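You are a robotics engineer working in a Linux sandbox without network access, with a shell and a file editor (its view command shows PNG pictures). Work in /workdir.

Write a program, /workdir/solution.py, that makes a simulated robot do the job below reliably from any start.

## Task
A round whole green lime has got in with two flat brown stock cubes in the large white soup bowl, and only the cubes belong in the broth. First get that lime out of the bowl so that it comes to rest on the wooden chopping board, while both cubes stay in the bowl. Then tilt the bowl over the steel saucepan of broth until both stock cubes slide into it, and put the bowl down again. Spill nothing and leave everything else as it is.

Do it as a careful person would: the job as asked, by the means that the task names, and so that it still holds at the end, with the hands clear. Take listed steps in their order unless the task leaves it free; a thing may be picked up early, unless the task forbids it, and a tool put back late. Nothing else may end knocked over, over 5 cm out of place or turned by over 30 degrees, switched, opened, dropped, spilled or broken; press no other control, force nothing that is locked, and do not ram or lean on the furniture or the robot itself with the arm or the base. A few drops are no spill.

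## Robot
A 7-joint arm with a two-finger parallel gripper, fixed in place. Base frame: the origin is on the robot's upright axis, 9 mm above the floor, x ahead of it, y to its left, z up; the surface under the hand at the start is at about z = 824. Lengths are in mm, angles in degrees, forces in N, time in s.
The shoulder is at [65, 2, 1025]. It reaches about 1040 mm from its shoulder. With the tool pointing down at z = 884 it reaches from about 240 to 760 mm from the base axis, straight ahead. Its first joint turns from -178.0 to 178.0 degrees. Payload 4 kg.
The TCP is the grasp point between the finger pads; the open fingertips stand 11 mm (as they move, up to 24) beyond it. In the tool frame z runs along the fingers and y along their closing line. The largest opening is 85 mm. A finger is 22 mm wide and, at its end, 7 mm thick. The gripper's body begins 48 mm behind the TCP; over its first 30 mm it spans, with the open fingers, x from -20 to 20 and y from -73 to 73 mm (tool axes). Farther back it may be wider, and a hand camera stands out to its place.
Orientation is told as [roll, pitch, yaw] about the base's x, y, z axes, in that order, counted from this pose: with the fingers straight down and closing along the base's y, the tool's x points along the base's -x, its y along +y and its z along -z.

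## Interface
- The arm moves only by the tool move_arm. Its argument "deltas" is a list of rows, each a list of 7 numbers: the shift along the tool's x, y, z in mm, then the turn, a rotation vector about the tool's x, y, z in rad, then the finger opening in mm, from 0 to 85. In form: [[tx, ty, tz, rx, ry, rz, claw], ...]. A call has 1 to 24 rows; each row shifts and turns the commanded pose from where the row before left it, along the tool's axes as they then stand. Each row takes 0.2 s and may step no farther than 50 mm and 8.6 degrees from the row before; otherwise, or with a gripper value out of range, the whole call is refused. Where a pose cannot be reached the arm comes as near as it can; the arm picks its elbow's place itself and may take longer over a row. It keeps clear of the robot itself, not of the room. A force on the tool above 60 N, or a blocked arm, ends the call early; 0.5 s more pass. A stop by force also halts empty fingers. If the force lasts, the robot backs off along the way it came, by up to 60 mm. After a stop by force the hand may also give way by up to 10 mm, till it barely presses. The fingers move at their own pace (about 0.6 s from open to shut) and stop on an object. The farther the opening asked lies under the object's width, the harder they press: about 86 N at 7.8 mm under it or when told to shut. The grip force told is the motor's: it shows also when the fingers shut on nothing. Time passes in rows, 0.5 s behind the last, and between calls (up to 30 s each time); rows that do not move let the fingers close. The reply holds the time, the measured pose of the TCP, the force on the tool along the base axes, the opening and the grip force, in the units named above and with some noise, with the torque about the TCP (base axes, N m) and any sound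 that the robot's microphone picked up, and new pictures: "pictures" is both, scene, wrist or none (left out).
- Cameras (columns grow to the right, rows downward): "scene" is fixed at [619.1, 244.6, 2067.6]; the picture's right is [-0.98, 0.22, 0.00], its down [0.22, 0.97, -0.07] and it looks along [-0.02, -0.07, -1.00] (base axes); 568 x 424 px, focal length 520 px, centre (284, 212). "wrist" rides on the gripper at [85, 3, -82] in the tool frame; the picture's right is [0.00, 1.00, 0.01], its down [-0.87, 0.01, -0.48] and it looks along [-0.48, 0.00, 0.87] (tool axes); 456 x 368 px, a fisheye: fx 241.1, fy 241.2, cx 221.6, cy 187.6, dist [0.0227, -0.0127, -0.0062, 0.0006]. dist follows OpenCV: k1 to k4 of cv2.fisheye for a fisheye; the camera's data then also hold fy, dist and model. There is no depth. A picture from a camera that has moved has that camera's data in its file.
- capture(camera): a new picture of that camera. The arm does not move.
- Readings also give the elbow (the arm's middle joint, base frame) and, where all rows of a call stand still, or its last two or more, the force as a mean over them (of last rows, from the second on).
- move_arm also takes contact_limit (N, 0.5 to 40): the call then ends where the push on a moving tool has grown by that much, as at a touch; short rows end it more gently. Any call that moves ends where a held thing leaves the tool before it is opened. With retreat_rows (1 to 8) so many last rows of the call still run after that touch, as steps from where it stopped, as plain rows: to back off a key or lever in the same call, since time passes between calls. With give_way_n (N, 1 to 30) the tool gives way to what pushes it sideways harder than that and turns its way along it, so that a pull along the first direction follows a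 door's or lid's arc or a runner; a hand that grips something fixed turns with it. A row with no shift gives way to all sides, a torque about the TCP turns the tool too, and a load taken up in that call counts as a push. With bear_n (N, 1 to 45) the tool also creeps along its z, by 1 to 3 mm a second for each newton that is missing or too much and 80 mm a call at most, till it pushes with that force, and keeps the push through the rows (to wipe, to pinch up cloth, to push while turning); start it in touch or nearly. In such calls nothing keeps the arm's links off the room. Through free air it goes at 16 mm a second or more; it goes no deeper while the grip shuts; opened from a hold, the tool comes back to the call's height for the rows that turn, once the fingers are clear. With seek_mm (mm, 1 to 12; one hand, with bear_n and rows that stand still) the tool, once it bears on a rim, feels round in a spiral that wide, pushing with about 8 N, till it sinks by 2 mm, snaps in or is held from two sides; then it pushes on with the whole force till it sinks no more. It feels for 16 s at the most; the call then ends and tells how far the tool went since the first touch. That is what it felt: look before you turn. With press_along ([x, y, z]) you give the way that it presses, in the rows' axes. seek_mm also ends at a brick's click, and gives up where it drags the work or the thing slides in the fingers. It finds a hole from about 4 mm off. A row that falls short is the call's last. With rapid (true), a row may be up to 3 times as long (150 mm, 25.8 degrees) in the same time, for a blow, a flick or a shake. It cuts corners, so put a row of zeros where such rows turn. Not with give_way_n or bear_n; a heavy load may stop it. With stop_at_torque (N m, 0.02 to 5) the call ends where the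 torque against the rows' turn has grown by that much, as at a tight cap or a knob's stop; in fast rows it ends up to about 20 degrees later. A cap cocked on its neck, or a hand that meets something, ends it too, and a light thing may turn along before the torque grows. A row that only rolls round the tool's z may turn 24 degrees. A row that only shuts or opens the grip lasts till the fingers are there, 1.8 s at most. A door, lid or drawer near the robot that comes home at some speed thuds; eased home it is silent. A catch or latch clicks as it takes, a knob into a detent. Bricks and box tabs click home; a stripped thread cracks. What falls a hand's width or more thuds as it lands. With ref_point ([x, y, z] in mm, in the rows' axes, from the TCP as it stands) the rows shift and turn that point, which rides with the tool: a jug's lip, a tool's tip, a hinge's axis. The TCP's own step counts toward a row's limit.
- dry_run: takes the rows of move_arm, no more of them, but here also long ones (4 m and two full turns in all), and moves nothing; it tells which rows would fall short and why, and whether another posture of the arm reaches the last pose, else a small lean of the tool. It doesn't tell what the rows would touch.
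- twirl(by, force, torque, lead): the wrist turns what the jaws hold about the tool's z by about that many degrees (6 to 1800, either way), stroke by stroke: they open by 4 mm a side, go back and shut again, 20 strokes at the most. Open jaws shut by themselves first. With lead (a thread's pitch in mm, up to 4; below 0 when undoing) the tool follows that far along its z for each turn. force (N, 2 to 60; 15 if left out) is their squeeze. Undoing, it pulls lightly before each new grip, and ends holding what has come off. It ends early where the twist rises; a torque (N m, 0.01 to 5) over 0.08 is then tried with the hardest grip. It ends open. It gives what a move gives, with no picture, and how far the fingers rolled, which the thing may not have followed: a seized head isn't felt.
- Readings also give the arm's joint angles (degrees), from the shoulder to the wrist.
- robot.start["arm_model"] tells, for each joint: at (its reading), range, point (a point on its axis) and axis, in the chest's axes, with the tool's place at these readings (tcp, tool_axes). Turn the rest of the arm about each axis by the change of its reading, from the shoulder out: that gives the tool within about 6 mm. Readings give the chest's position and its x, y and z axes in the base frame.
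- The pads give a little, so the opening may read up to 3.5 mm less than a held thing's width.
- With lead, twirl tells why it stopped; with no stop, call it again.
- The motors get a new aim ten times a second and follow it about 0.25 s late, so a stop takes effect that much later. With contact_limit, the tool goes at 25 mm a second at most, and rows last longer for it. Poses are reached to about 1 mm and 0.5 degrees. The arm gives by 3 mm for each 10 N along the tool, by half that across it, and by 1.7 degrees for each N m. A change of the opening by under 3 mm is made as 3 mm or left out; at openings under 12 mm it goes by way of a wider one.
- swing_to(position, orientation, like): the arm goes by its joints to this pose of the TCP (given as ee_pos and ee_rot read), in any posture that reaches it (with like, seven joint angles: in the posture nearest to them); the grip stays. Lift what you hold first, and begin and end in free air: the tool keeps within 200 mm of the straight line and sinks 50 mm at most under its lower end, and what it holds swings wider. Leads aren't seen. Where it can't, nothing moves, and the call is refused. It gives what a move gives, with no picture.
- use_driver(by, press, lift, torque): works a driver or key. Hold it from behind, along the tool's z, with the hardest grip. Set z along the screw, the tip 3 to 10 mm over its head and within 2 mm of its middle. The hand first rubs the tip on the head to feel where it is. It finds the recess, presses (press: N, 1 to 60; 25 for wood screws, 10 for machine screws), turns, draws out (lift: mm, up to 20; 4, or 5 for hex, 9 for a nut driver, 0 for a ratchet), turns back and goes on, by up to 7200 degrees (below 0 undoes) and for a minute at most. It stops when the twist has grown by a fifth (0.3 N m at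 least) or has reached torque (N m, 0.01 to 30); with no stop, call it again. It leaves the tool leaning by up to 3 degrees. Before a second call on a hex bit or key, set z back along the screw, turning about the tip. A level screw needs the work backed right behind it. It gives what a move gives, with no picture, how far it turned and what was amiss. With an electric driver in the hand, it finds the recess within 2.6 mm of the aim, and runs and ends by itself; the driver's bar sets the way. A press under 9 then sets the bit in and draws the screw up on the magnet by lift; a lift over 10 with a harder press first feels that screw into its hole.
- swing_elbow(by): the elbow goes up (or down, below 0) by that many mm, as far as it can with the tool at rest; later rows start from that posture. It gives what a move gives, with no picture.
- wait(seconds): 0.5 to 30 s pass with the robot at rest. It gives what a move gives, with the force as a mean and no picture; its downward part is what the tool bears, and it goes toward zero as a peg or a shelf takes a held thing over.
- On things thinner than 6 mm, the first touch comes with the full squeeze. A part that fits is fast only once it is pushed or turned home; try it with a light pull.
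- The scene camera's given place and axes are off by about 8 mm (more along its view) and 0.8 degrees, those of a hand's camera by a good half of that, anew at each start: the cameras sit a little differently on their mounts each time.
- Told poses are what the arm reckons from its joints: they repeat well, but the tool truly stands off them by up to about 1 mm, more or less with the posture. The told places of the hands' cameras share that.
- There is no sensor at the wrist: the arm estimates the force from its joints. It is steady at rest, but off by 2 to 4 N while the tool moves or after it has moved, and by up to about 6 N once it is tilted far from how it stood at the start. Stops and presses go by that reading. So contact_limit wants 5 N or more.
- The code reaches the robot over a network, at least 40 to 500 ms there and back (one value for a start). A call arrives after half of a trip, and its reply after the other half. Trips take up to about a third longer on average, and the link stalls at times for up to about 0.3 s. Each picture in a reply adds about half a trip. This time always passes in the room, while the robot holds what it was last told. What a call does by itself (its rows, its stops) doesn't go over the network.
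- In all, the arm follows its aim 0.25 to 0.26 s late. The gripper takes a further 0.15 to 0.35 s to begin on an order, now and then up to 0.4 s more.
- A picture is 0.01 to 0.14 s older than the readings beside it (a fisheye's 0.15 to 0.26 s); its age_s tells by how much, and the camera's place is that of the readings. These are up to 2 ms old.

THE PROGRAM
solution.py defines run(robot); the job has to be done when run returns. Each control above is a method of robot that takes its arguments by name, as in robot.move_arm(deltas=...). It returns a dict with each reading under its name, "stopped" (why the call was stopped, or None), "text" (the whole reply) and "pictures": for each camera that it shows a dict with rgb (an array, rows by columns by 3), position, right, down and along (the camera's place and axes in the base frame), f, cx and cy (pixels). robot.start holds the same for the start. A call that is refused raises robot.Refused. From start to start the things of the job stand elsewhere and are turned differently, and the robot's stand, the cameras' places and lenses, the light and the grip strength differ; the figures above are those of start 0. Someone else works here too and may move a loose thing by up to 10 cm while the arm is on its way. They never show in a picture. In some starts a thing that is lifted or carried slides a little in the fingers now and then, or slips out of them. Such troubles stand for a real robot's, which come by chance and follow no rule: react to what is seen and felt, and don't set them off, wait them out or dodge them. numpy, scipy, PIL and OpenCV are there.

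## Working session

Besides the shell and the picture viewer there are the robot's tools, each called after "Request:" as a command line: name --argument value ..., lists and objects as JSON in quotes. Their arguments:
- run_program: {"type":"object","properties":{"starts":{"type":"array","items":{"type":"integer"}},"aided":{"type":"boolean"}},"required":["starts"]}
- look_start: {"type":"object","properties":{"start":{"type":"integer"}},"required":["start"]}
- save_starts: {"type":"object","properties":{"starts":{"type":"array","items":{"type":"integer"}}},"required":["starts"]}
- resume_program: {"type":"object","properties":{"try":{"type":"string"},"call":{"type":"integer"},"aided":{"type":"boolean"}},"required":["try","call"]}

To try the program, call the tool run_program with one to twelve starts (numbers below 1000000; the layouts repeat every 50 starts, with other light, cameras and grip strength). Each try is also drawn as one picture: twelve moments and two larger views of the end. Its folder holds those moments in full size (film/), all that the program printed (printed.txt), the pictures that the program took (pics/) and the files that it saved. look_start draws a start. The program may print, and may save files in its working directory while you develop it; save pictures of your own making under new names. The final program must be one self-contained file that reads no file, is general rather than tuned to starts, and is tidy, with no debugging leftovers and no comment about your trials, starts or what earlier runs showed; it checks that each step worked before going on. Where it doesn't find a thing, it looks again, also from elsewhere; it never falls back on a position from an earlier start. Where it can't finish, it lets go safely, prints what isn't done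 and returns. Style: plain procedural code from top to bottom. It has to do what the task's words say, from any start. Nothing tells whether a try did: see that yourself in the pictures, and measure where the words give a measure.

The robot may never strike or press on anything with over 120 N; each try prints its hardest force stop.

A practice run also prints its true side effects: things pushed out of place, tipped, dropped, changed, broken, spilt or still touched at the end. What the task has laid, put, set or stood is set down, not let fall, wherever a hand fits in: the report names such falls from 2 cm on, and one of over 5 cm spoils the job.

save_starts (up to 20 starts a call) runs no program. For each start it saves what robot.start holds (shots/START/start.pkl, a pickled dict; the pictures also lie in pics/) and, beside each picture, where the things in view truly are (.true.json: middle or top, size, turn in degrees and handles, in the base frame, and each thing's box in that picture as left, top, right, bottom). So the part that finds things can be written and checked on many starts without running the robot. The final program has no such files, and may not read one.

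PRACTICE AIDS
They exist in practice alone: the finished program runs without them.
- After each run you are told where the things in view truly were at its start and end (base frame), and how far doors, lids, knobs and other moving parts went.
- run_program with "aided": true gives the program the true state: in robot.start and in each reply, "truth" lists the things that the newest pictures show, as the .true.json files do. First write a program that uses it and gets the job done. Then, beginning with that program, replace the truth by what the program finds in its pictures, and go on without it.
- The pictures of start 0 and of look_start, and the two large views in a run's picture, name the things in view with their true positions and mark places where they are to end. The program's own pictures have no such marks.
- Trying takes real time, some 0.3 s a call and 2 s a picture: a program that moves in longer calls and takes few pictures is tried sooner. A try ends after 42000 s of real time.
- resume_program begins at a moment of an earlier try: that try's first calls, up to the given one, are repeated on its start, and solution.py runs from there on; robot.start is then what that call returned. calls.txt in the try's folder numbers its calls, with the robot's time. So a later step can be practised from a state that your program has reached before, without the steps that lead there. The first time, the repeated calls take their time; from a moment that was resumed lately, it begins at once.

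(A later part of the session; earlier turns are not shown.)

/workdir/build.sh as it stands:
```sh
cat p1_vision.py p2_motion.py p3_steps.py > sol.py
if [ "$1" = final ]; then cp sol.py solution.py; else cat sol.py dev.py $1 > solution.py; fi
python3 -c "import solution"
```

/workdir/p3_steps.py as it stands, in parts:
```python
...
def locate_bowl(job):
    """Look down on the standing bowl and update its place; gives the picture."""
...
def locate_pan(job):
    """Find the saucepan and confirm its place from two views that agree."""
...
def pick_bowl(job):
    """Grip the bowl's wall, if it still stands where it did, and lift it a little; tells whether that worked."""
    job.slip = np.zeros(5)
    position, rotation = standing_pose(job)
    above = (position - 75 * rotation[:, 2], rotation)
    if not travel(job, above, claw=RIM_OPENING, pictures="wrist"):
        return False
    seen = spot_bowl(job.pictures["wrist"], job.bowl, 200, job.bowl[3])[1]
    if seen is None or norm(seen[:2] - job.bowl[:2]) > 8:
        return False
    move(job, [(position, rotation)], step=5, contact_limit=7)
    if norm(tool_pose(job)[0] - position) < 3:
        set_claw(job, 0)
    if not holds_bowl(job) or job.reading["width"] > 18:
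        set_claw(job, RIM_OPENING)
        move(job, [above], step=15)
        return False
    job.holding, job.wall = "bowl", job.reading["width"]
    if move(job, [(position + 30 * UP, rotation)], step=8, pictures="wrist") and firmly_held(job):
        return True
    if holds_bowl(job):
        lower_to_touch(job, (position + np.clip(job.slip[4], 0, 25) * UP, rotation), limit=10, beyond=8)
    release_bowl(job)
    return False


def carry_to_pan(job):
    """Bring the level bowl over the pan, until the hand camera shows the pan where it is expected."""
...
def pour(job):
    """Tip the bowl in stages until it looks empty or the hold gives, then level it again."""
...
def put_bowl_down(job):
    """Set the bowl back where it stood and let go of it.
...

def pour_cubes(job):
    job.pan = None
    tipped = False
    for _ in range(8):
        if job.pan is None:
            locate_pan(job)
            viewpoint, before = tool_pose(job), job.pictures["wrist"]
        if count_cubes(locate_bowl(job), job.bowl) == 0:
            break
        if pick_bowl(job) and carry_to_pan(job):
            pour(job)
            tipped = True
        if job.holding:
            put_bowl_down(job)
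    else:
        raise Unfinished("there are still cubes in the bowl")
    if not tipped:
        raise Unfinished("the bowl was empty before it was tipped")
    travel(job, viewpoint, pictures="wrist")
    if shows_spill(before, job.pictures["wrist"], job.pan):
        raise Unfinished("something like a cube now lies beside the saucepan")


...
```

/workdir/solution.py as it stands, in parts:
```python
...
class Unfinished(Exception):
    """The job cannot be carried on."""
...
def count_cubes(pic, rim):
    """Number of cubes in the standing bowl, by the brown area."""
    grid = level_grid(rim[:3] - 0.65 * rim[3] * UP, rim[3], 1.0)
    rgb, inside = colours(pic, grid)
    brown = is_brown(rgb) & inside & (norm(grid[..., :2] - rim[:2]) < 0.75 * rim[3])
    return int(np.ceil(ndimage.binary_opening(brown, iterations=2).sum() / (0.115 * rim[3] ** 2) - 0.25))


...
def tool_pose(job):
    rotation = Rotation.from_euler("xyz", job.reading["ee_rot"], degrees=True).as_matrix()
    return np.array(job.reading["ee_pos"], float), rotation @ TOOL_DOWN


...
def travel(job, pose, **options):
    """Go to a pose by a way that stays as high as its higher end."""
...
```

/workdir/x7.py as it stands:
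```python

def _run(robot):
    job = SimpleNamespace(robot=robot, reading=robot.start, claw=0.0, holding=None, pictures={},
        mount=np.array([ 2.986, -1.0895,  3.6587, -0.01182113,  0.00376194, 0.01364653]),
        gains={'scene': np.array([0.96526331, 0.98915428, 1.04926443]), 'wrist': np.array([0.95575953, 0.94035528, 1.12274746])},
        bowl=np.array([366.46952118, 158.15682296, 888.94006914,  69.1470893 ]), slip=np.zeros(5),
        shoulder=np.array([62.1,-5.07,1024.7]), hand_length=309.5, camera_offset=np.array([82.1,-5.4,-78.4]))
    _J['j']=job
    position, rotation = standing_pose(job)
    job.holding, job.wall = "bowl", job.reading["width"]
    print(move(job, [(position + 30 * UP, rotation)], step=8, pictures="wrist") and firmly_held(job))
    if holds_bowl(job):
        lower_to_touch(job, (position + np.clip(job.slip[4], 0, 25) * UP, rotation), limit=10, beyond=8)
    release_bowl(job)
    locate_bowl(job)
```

Request:
resume_program --try "034_start113" --call 41 --aided true

```text
start 113: the program ran to its end; ended at 116 s after 8 calls; force stops 0; side effects: none; picture: runs/036_start113/film.png
truly, at the start (base frame, mm): lime middle [367.0, 136.0, 864.0], turned -86.0 degrees; chopping board top [651.0, 92.0, 847.0], turned -96.0 degrees; soup bowl middle [365.0, 159.0, 858.0], turned -86.0 degrees; saucepan middle [568.0, 551.0, 880.0], turned 88.0 degrees; stock cube middle [381.0, 161.0, 840.0], turned -87.0 degrees; stock cube middle [349.0, 158.0, 840.0], turned -85.0 degrees; spring onion middle [547.0, 174.0, 855.0], turned -96.0 degrees; spring onion middle [582.0, 152.0, 855.0], turned -96.0 degrees; spring onion leaf middle [593.0, 53.0, 851.0], turned to 0.0 degrees (shut -70.0, open 70.0); spring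 onion leaf middle [601.0, 59.0, 850.0], turned to 0.0 degrees (shut -70.0, open 70.0); spring onion leaf middle [616.0, 38.0, 855.0], turned to -0.0 degrees (shut -70.0, open 70.0); spring onion leaf middle [624.0, 43.0, 850.0], turned to -0.0 degrees (shut -70.0, open 70.0); spring onion leaf middle [633.0, 40.0, 857.0], turned to -0.0 degrees (shut -70.0, open 70.0); spring onion leaf middle [637.0, 66.0, 851.0], turned to -0.0 degrees (shut -70.0, open 70.0); teaspoon middle [617.0, 252.0, 854.0], turned -15.0 degrees
truly, at the end (base frame, mm): lime middle [707.0, -42.0, 869.0], turned -89.0 degrees; chopping board top [651.0, 92.0, 847.0], turned -96.0 degrees; soup bowl middle [371.0, 159.0, 858.0], turned -85.0 degrees; saucepan middle [568.0, 551.0, 880.0], turned 88.0 degrees; stock cube middle [387.0, 158.0, 840.0], turned -90.0 degrees; stock cube middle [362.0, 149.0, 840.0], turned -86.0 degrees; spring onion middle [547.0, 174.0, 855.0], turned -96.0 degrees; spring onion middle [582.0, 152.0, 855.0], turned -96.0 degrees; spring onion leaf middle [593.0, 53.0, 851.0], turned to 0.0 degrees (shut -70.0, open 70.0); spring onion leaf middle [601.0, 59.0, 850.0], turned to 0.0 degrees (shut -70.0, open 70.0); spring onion leaf middle [616.0, 38.0, 855.0], turned to -0.0 degrees (shut -70.0, open 70.0); spring onion leaf middle [624.0, 43.0, 850.0], turned to -0.0 degrees (shut -70.0, open 70.0); spring onion leaf middle [637.0, 66.0, 851.0], turned to -0.0 degrees (shut -70.0, open 70.0); spring onion leaf middle [633.0, 40.0, 857.0], turned to -0.0 degrees (shut -70.0, open 70.0); ginger piece middle [651.0, 177.0, 857.0], turned -96.0 degrees; teaspoon middle [617.0, 252.0, 854.0], turned -15.0 degrees
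truly, parts that move: spring onion leaf turns from -70 (shut) to 70 (open) degrees: 0 at the start, 0 to 0 on the way, 0 at the end; spring onion leaf turns from -70 (shut) to 70 (open) degrees: 0 at the start, 0 to 0 on the way, 0 at the end; spring onion leaf turns from -70 (shut) to 70 (open) degrees: -0 at the start, -0 to -0 on the way, -0 at the end; spring onion leaf turns from -70 (shut) to 70 (open) degrees: -0 at the start, -0 to -0 on the way, -0 at the end; spring onion leaf turns from -70 (shut) to 70 (open) degrees: -0 at the start, -0 to -0 on the way, -0 at the end; spring onion leaf turns from -70 (shut) to 70 (open) degrees: -0 at the start, -0 to -0 on the way, -0 at the end; top utensil unit drawer slides from 0 (shut) to 438 (open) mm: 0 at the start, 0 to 0 on the way, 0 at the end; four zone key slides from 0 (shut) to 1 (open) mm: -0 at the start, -0 to -0 on the way, -0 at the end
True
```

```bash
cd /workdir && sed -i 's/job.holding, job.wall = "bowl", job.reading\["width"\]/job.holding, job.wall = "bowl", 12.0; capture(job,"wrist")/; s/print(move(job, \[(position + 30 \* UP, rotation)\], step=8, pictures="wrist") and firmly_held(job))/print(firmly_held(job))/' x7.py && sh build.sh x7.py
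```

```text
(no output)
```

Request:
resume_program --try "034_start113" --call 42 --aided true

```text
start 113: the program ran to its end; ended at 117 s after 8 calls; force stops 0; side effects: none; picture: runs/037_start113/film.png
truly, at the start (base frame, mm): lime middle [367.0, 136.0, 864.0], turned -86.0 degrees; chopping board top [651.0, 92.0, 847.0], turned -96.0 degrees; soup bowl middle [365.0, 159.0, 858.0], turned -86.0 degrees; saucepan middle [568.0, 551.0, 880.0], turned 88.0 degrees; stock cube middle [381.0, 161.0, 840.0], turned -87.0 degrees; stock cube middle [349.0, 158.0, 840.0], turned -85.0 degrees; spring onion middle [547.0, 174.0, 855.0], turned -96.0 degrees; spring onion middle [582.0, 152.0, 855.0], turned -96.0 degrees; spring onion leaf middle [593.0, 53.0, 851.0], turned to 0.0 degrees (shut -70.0, open 70.0); spring onion leaf middle [601.0, 59.0, 850.0], turned to 0.0 degrees (shut -70.0, open 70.0); spring onion leaf middle [616.0, 38.0, 855.0], turned to -0.0 degrees (shut -70.0, open 70.0); spring onion leaf middle [624.0, 43.0, 850.0], turned to -0.0 degrees (shut -70.0, open 70.0); spring onion leaf middle [633.0, 40.0, 857.0], turned to -0.0 degrees (shut -70.0, open 70.0); spring onion leaf middle [637.0, 66.0, 851.0], turned to -0.0 degrees (shut -70.0, open 70.0); teaspoon middle [617.0, 252.0, 854.0], turned -15.0 degrees
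truly, at the end (base frame, mm): lime middle [707.0, -42.0, 869.0], turned -89.0 degrees; chopping board top [651.0, 92.0, 847.0], turned -96.0 degrees; soup bowl middle [367.0, 157.0, 858.0], turned -87.0 degrees; saucepan middle [568.0, 551.0, 880.0], turned 88.0 degrees; stock cube middle [383.0, 159.0, 840.0], turned -88.0 degrees; stock cube middle [351.0, 157.0, 840.0], turned -86.0 degrees; spring onion middle [547.0, 174.0, 855.0], turned -96.0 degrees; spring onion middle [582.0, 152.0, 855.0], turned -96.0 degrees; spring onion leaf middle [593.0, 53.0, 851.0], turned to 0.0 degrees (shut -70.0, open 70.0); spring onion leaf middle [601.0, 59.0, 850.0], turned to 0.0 degrees (shut -70.0, open 70.0); spring onion leaf middle [616.0, 38.0, 855.0], turned to -0.0 degrees (shut -70.0, open 70.0); spring onion leaf middle [624.0, 43.0, 850.0], turned to -0.0 degrees (shut -70.0, open 70.0); spring onion leaf middle [637.0, 66.0, 851.0], turned to -0.0 degrees (shut -70.0, open 70.0); spring onion leaf middle [633.0, 40.0, 857.0], turned to -0.0 degrees (shut -70.0, open 70.0); ginger piece middle [651.0, 177.0, 857.0], turned -96.0 degrees; teaspoon middle [617.0, 252.0, 854.0], turned -15.0 degrees
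truly, parts that move: spring onion leaf turns from -70 (shut) to 70 (open) degrees: 0 at the start, 0 to 0 on the way, 0 at the end; spring onion leaf turns from -70 (shut) to 70 (open) degrees: 0 at the start, 0 to 0 on the way, 0 at the end; spring onion leaf turns from -70 (shut) to 70 (open) degrees: -0 at the start, -0 to -0 on the way, -0 at the end; spring onion leaf turns from -70 (shut) to 70 (open) degrees: -0 at the start, -0 to -0 on the way, -0 at the end; spring onion leaf turns from -70 (shut) to 70 (open) degrees: -0 at the start, -0 to -0 on the way, -0 at the end; spring onion leaf turns from -70 (shut) to 70 (open) degrees: -0 at the start, -0 to -0 on the way, -0 at the end; four zone key slides from 0 (shut) to 1 (open) mm: -0 at the start, -0 to -0 on the way, -0 at the end; three zone key slides from 0 (shut) to 1 (open) mm: -0 at the start, -0 to -0 on the way, -0 at the end
True
```

```bash
cd /workdir && cut -c1-220 runs/037_start113/trace.txt; cut -c1-220 runs/036_start113/trace.txt
```

```text
         TRUE lime [707 -42 869] t0 | bowl [366 158 890] t1 | epan [568 551 880] t0 | cube [383 160 871] t1 | cube [350 157 871] t1
      fit_slip -> (0.63 [ 2.5 -0.7 -1.4 -1.7 -9. ])
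2 lower_to_touch t100 [306.3 182.4 871.8] F[ 1 -2  0] w12.0 g43 j[ 45  17 -19 135  53  39 -40]  ['stopped in row 16: the force on the tool changed by as much as was asked; the commanded pose now lies on the r'] TRUESLIP 
         TRUE lime [707 -42 869] t0 | bowl [366 158 859] t1 | epan [568 551 880] t0 | cube [383 160 841] t1 | cube [350 158 840] t1
      lower_to_touch -> None
3 release_bowl t102 [306.7 181.5 872.2] F[ 0 -1  1] w20.0 g0 j[ 45  17 -19 135  52  39 -39]   TRUESLIP [-0.3  1.3 -0.5] tilt 0/0
         TRUE lime [707 -42 869] t0 | bowl [367 157 858] t0 | epan [568 551 880] t0 | cube [383 159 840] t0 | cube [351 157 840] t0
4 release_bowl t103 [306.7 181.5 872.2] F[ 0 -2  1] w30.0 g0 j[ 45  17 -19 135  52  39 -39]   TRUESLIP [-0.3  1.3 -0.5] tilt 0/0
         TRUE lime [707 -42 869] t0 | bowl [367 157 858] t0 | epan [568 551 880] t0 | cube [383 159 840] t0 | cube [351 157 840] t0
5 release_bowl t107 [301.4 183.6 885.1] F[ 1 -3  0] w30.0 g0 j[ 44  15 -21 134  48  41 -36]  
         TRUE lime [707 -42 869] t0 | bowl [367 157 858] t0 | epan [568 551 880] t0 | cube [383 159 840] t0 | cube [351 157 840] t0
6 release_bowl t111 [295.5 186.5 898.7] F[ 1 -3  0] w30.0 g0 j[ 44  13 -22 133  45  44 -33] P 
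         TRUE lime [707 -42 869] t0 | bowl [367 157 858] t0 | epan [568 551 880] t0 | cube [383 159 840] t0 | cube [351 157 840] t0
      spot_bowl -> (0.45 [368.5 156.2 888.9  69.1])
7 release_bowl t113 [277.6 193.7 940.1] F[-1 -2  0] w30.0 g0 j[ 44   7 -25 129  36  52 -25]  
         TRUE lime [707 -42 869] t0 | bowl [367 157 858] t0 | epan [568 551 880] t0 | cube [383 159 840] t0 | cube [351 157 840] t0
      release_bowl -> None
8 locate_bowl t117 [393.4 118.3 985.3] F[-3  0  2] w85.2 g0 j[ 16  10  -3 107   0  62  98] P 
         TRUE lime [707 -42 869] t0 | bowl [367 157 858] t0 | epan [568 551 880] t0 | cube [383 159 840] t0 | cube [351 157 840] t0
      spot_bowl -> (0.84 [367.5 155.2 888.9  69.1])
      locate_bowl -> <pic>
1  t95 [306.7 182.  903. ] F[ 0 -1 -2] w11.6 g42 j[ 42  12 -22 132  44  43 -30] P  TRUESLIP [ 0.9  2.9 -0. ] tilt 4/0
         TRUE lime [707 -42 869] t0 | bowl [369 158 889] t4 | epan [568 551 880] t0 | cube [390 156 877] t30 | cube [370 147 871] t4
      fit_slip -> (0.71 [11.2  2.8 -0.1 -4.2  0.4])
2 lower_to_touch t99 [306.8 182.9 873.9] F[ 0  0 -2] w11.6 g43 j[ 45  17 -19 135  52  40 -40]  ['stopped in row 15: the force on the tool changed by as much as was asked; the commanded pose now lies on the r'] TRUESLIP [
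         TRUE lime [707 -42 869] t0 | bowl [369 159 861] t4 | epan [568 551 880] t0 | cube [386 157 843] t4 | cube [361 149 841] t4
      lower_to_touch -> None
3 release_bowl t101 [307.2 181.9 874. ] F[ 0 -1  2] w19.6 g0 j[ 45  17 -19 135  52  39 -40]   TRUESLIP [2.5 2.7 2.5] tilt 0/0
         TRUE lime [707 -42 869] t0 | bowl [371 159 858] t0 | epan [568 551 880] t0 | cube [387 158 840] t0 | cube [362 149 840] t0
4 release_bowl t103 [307.2 181.9 874.1] F[ 0 -1  2] w29.6 g0 j[ 45  17 -19 135  52  39 -40]   TRUESLIP [2.5 2.7 2.6] tilt 0/0
         TRUE lime [707 -42 869] t0 | bowl [371 159 858] t0 | epan [568 551 880] t0 | cube [387 158 840] t0 | cube [362 149 840] t0
5 release_bowl t107 [301.6 184.2 886.4] F[ 0 -3  1] w29.6 g0 j[ 44  14 -21 134  49  41 -36]  
         TRUE lime [707 -42 869] t0 | bowl [371 159 858] t0 | epan [568 551 880] t0 | cube [387 158 840] t0 | cube [362 149 840] t0
6 release_bowl t111 [295.8 186.4 900.9] F[ 2 -3 -1] w29.6 g0 j[ 44  12 -22 133  45  44 -33] P 
         TRUE lime [707 -42 869] t0 | bowl [371 159 858] t0 | epan [568 551 880] t0 | cube [387 158 840] t0 | cube [362 149 840] t0
      spot_bowl -> (0.44 [372.5 158.2 888.9  69.1])
7 release_bowl t112 [277.7 193.2 941.7] F[ 0 -1 -2] w29.6 g0 j[ 44   6 -25 129  36  52 -25]  
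         TRUE lime [707 -42 869] t0 | bowl [371 159 858] t0 | epan [568 551 880] t0 | cube [387 158 840] t0 | cube [362 149 840] t0
      release_bowl -> None
8 locate_bowl t116 [393.7 119.6 985.6] F[0 0 0] w85.2 g0 j[ 14  10  -6 107   1  63  97] P 
         TRUE lime [707 -42 869] t0 | bowl [371 159 858] t0 | epan [568 551 880] t0 | cube [387 158 840] t0 | cube [362 149 840] t0
      spot_bowl -> (0.84 [371.5 157.2 888.9  69.1])
      locate_bowl -> <pic>
```

```bash
cd /workdir && python3 - <<'E'
s=open('p3_steps.py').read()
old=s[s.index('def pour_cubes(job):'):s.index('    travel(job, viewpoint, pictures="wrist")')]
new='''def pour_cubes(job):
    """Empty the bowl into the pan, gripping it anew as often as needed, and look round the pan afterwards."""
    job.pan = None
    tipped = False
    counts = []
    for _ in range(8):
        if job.pan is None:
            locate_pan(job)
            viewpoint, before = tool_pose(job), job.pictures["wrist"]
        counts.append(count_cubes(locate_bowl(job), job.bowl))
        if counts[-1] == 0:
            break
        if pick_bowl(job):
            if carry_to_pan(job):
                pour(job)
                tipped = True
            put_bowl_down(job)
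    else:
        raise Unfinished("there are still cubes in the bowl")
    if counts[0] < 2 or not tipped:
        raise Unfinished("a cube was missing from the bowl before it was tipped")
'''
s=s.replace(old,new)
s=s.replace('''    """Grip the bowl's wall, if it still stands where it did, and lift it a little; tells whether that worked."""''',
'''    """Grip the bowl's wall, if it still stands where it did, and lift it a little; tells whether that worked.

    A bowl that is poorly held is set straight down again.
    """''')
open('p3_steps.py','w').write(s)
E
sh build.sh final && python3 -m pyflakes solution.py 2>&1 | head; wc solution.py; awk 'length>120' solution.py; grep -n -i -E 'open\(|pickle|truth|print' solution.py
```

```text
python3.13: No module named pyflakes
 1109  6028 48302 solution.py
1108:        print(f"Not done: {undone} ({reason}).")
```

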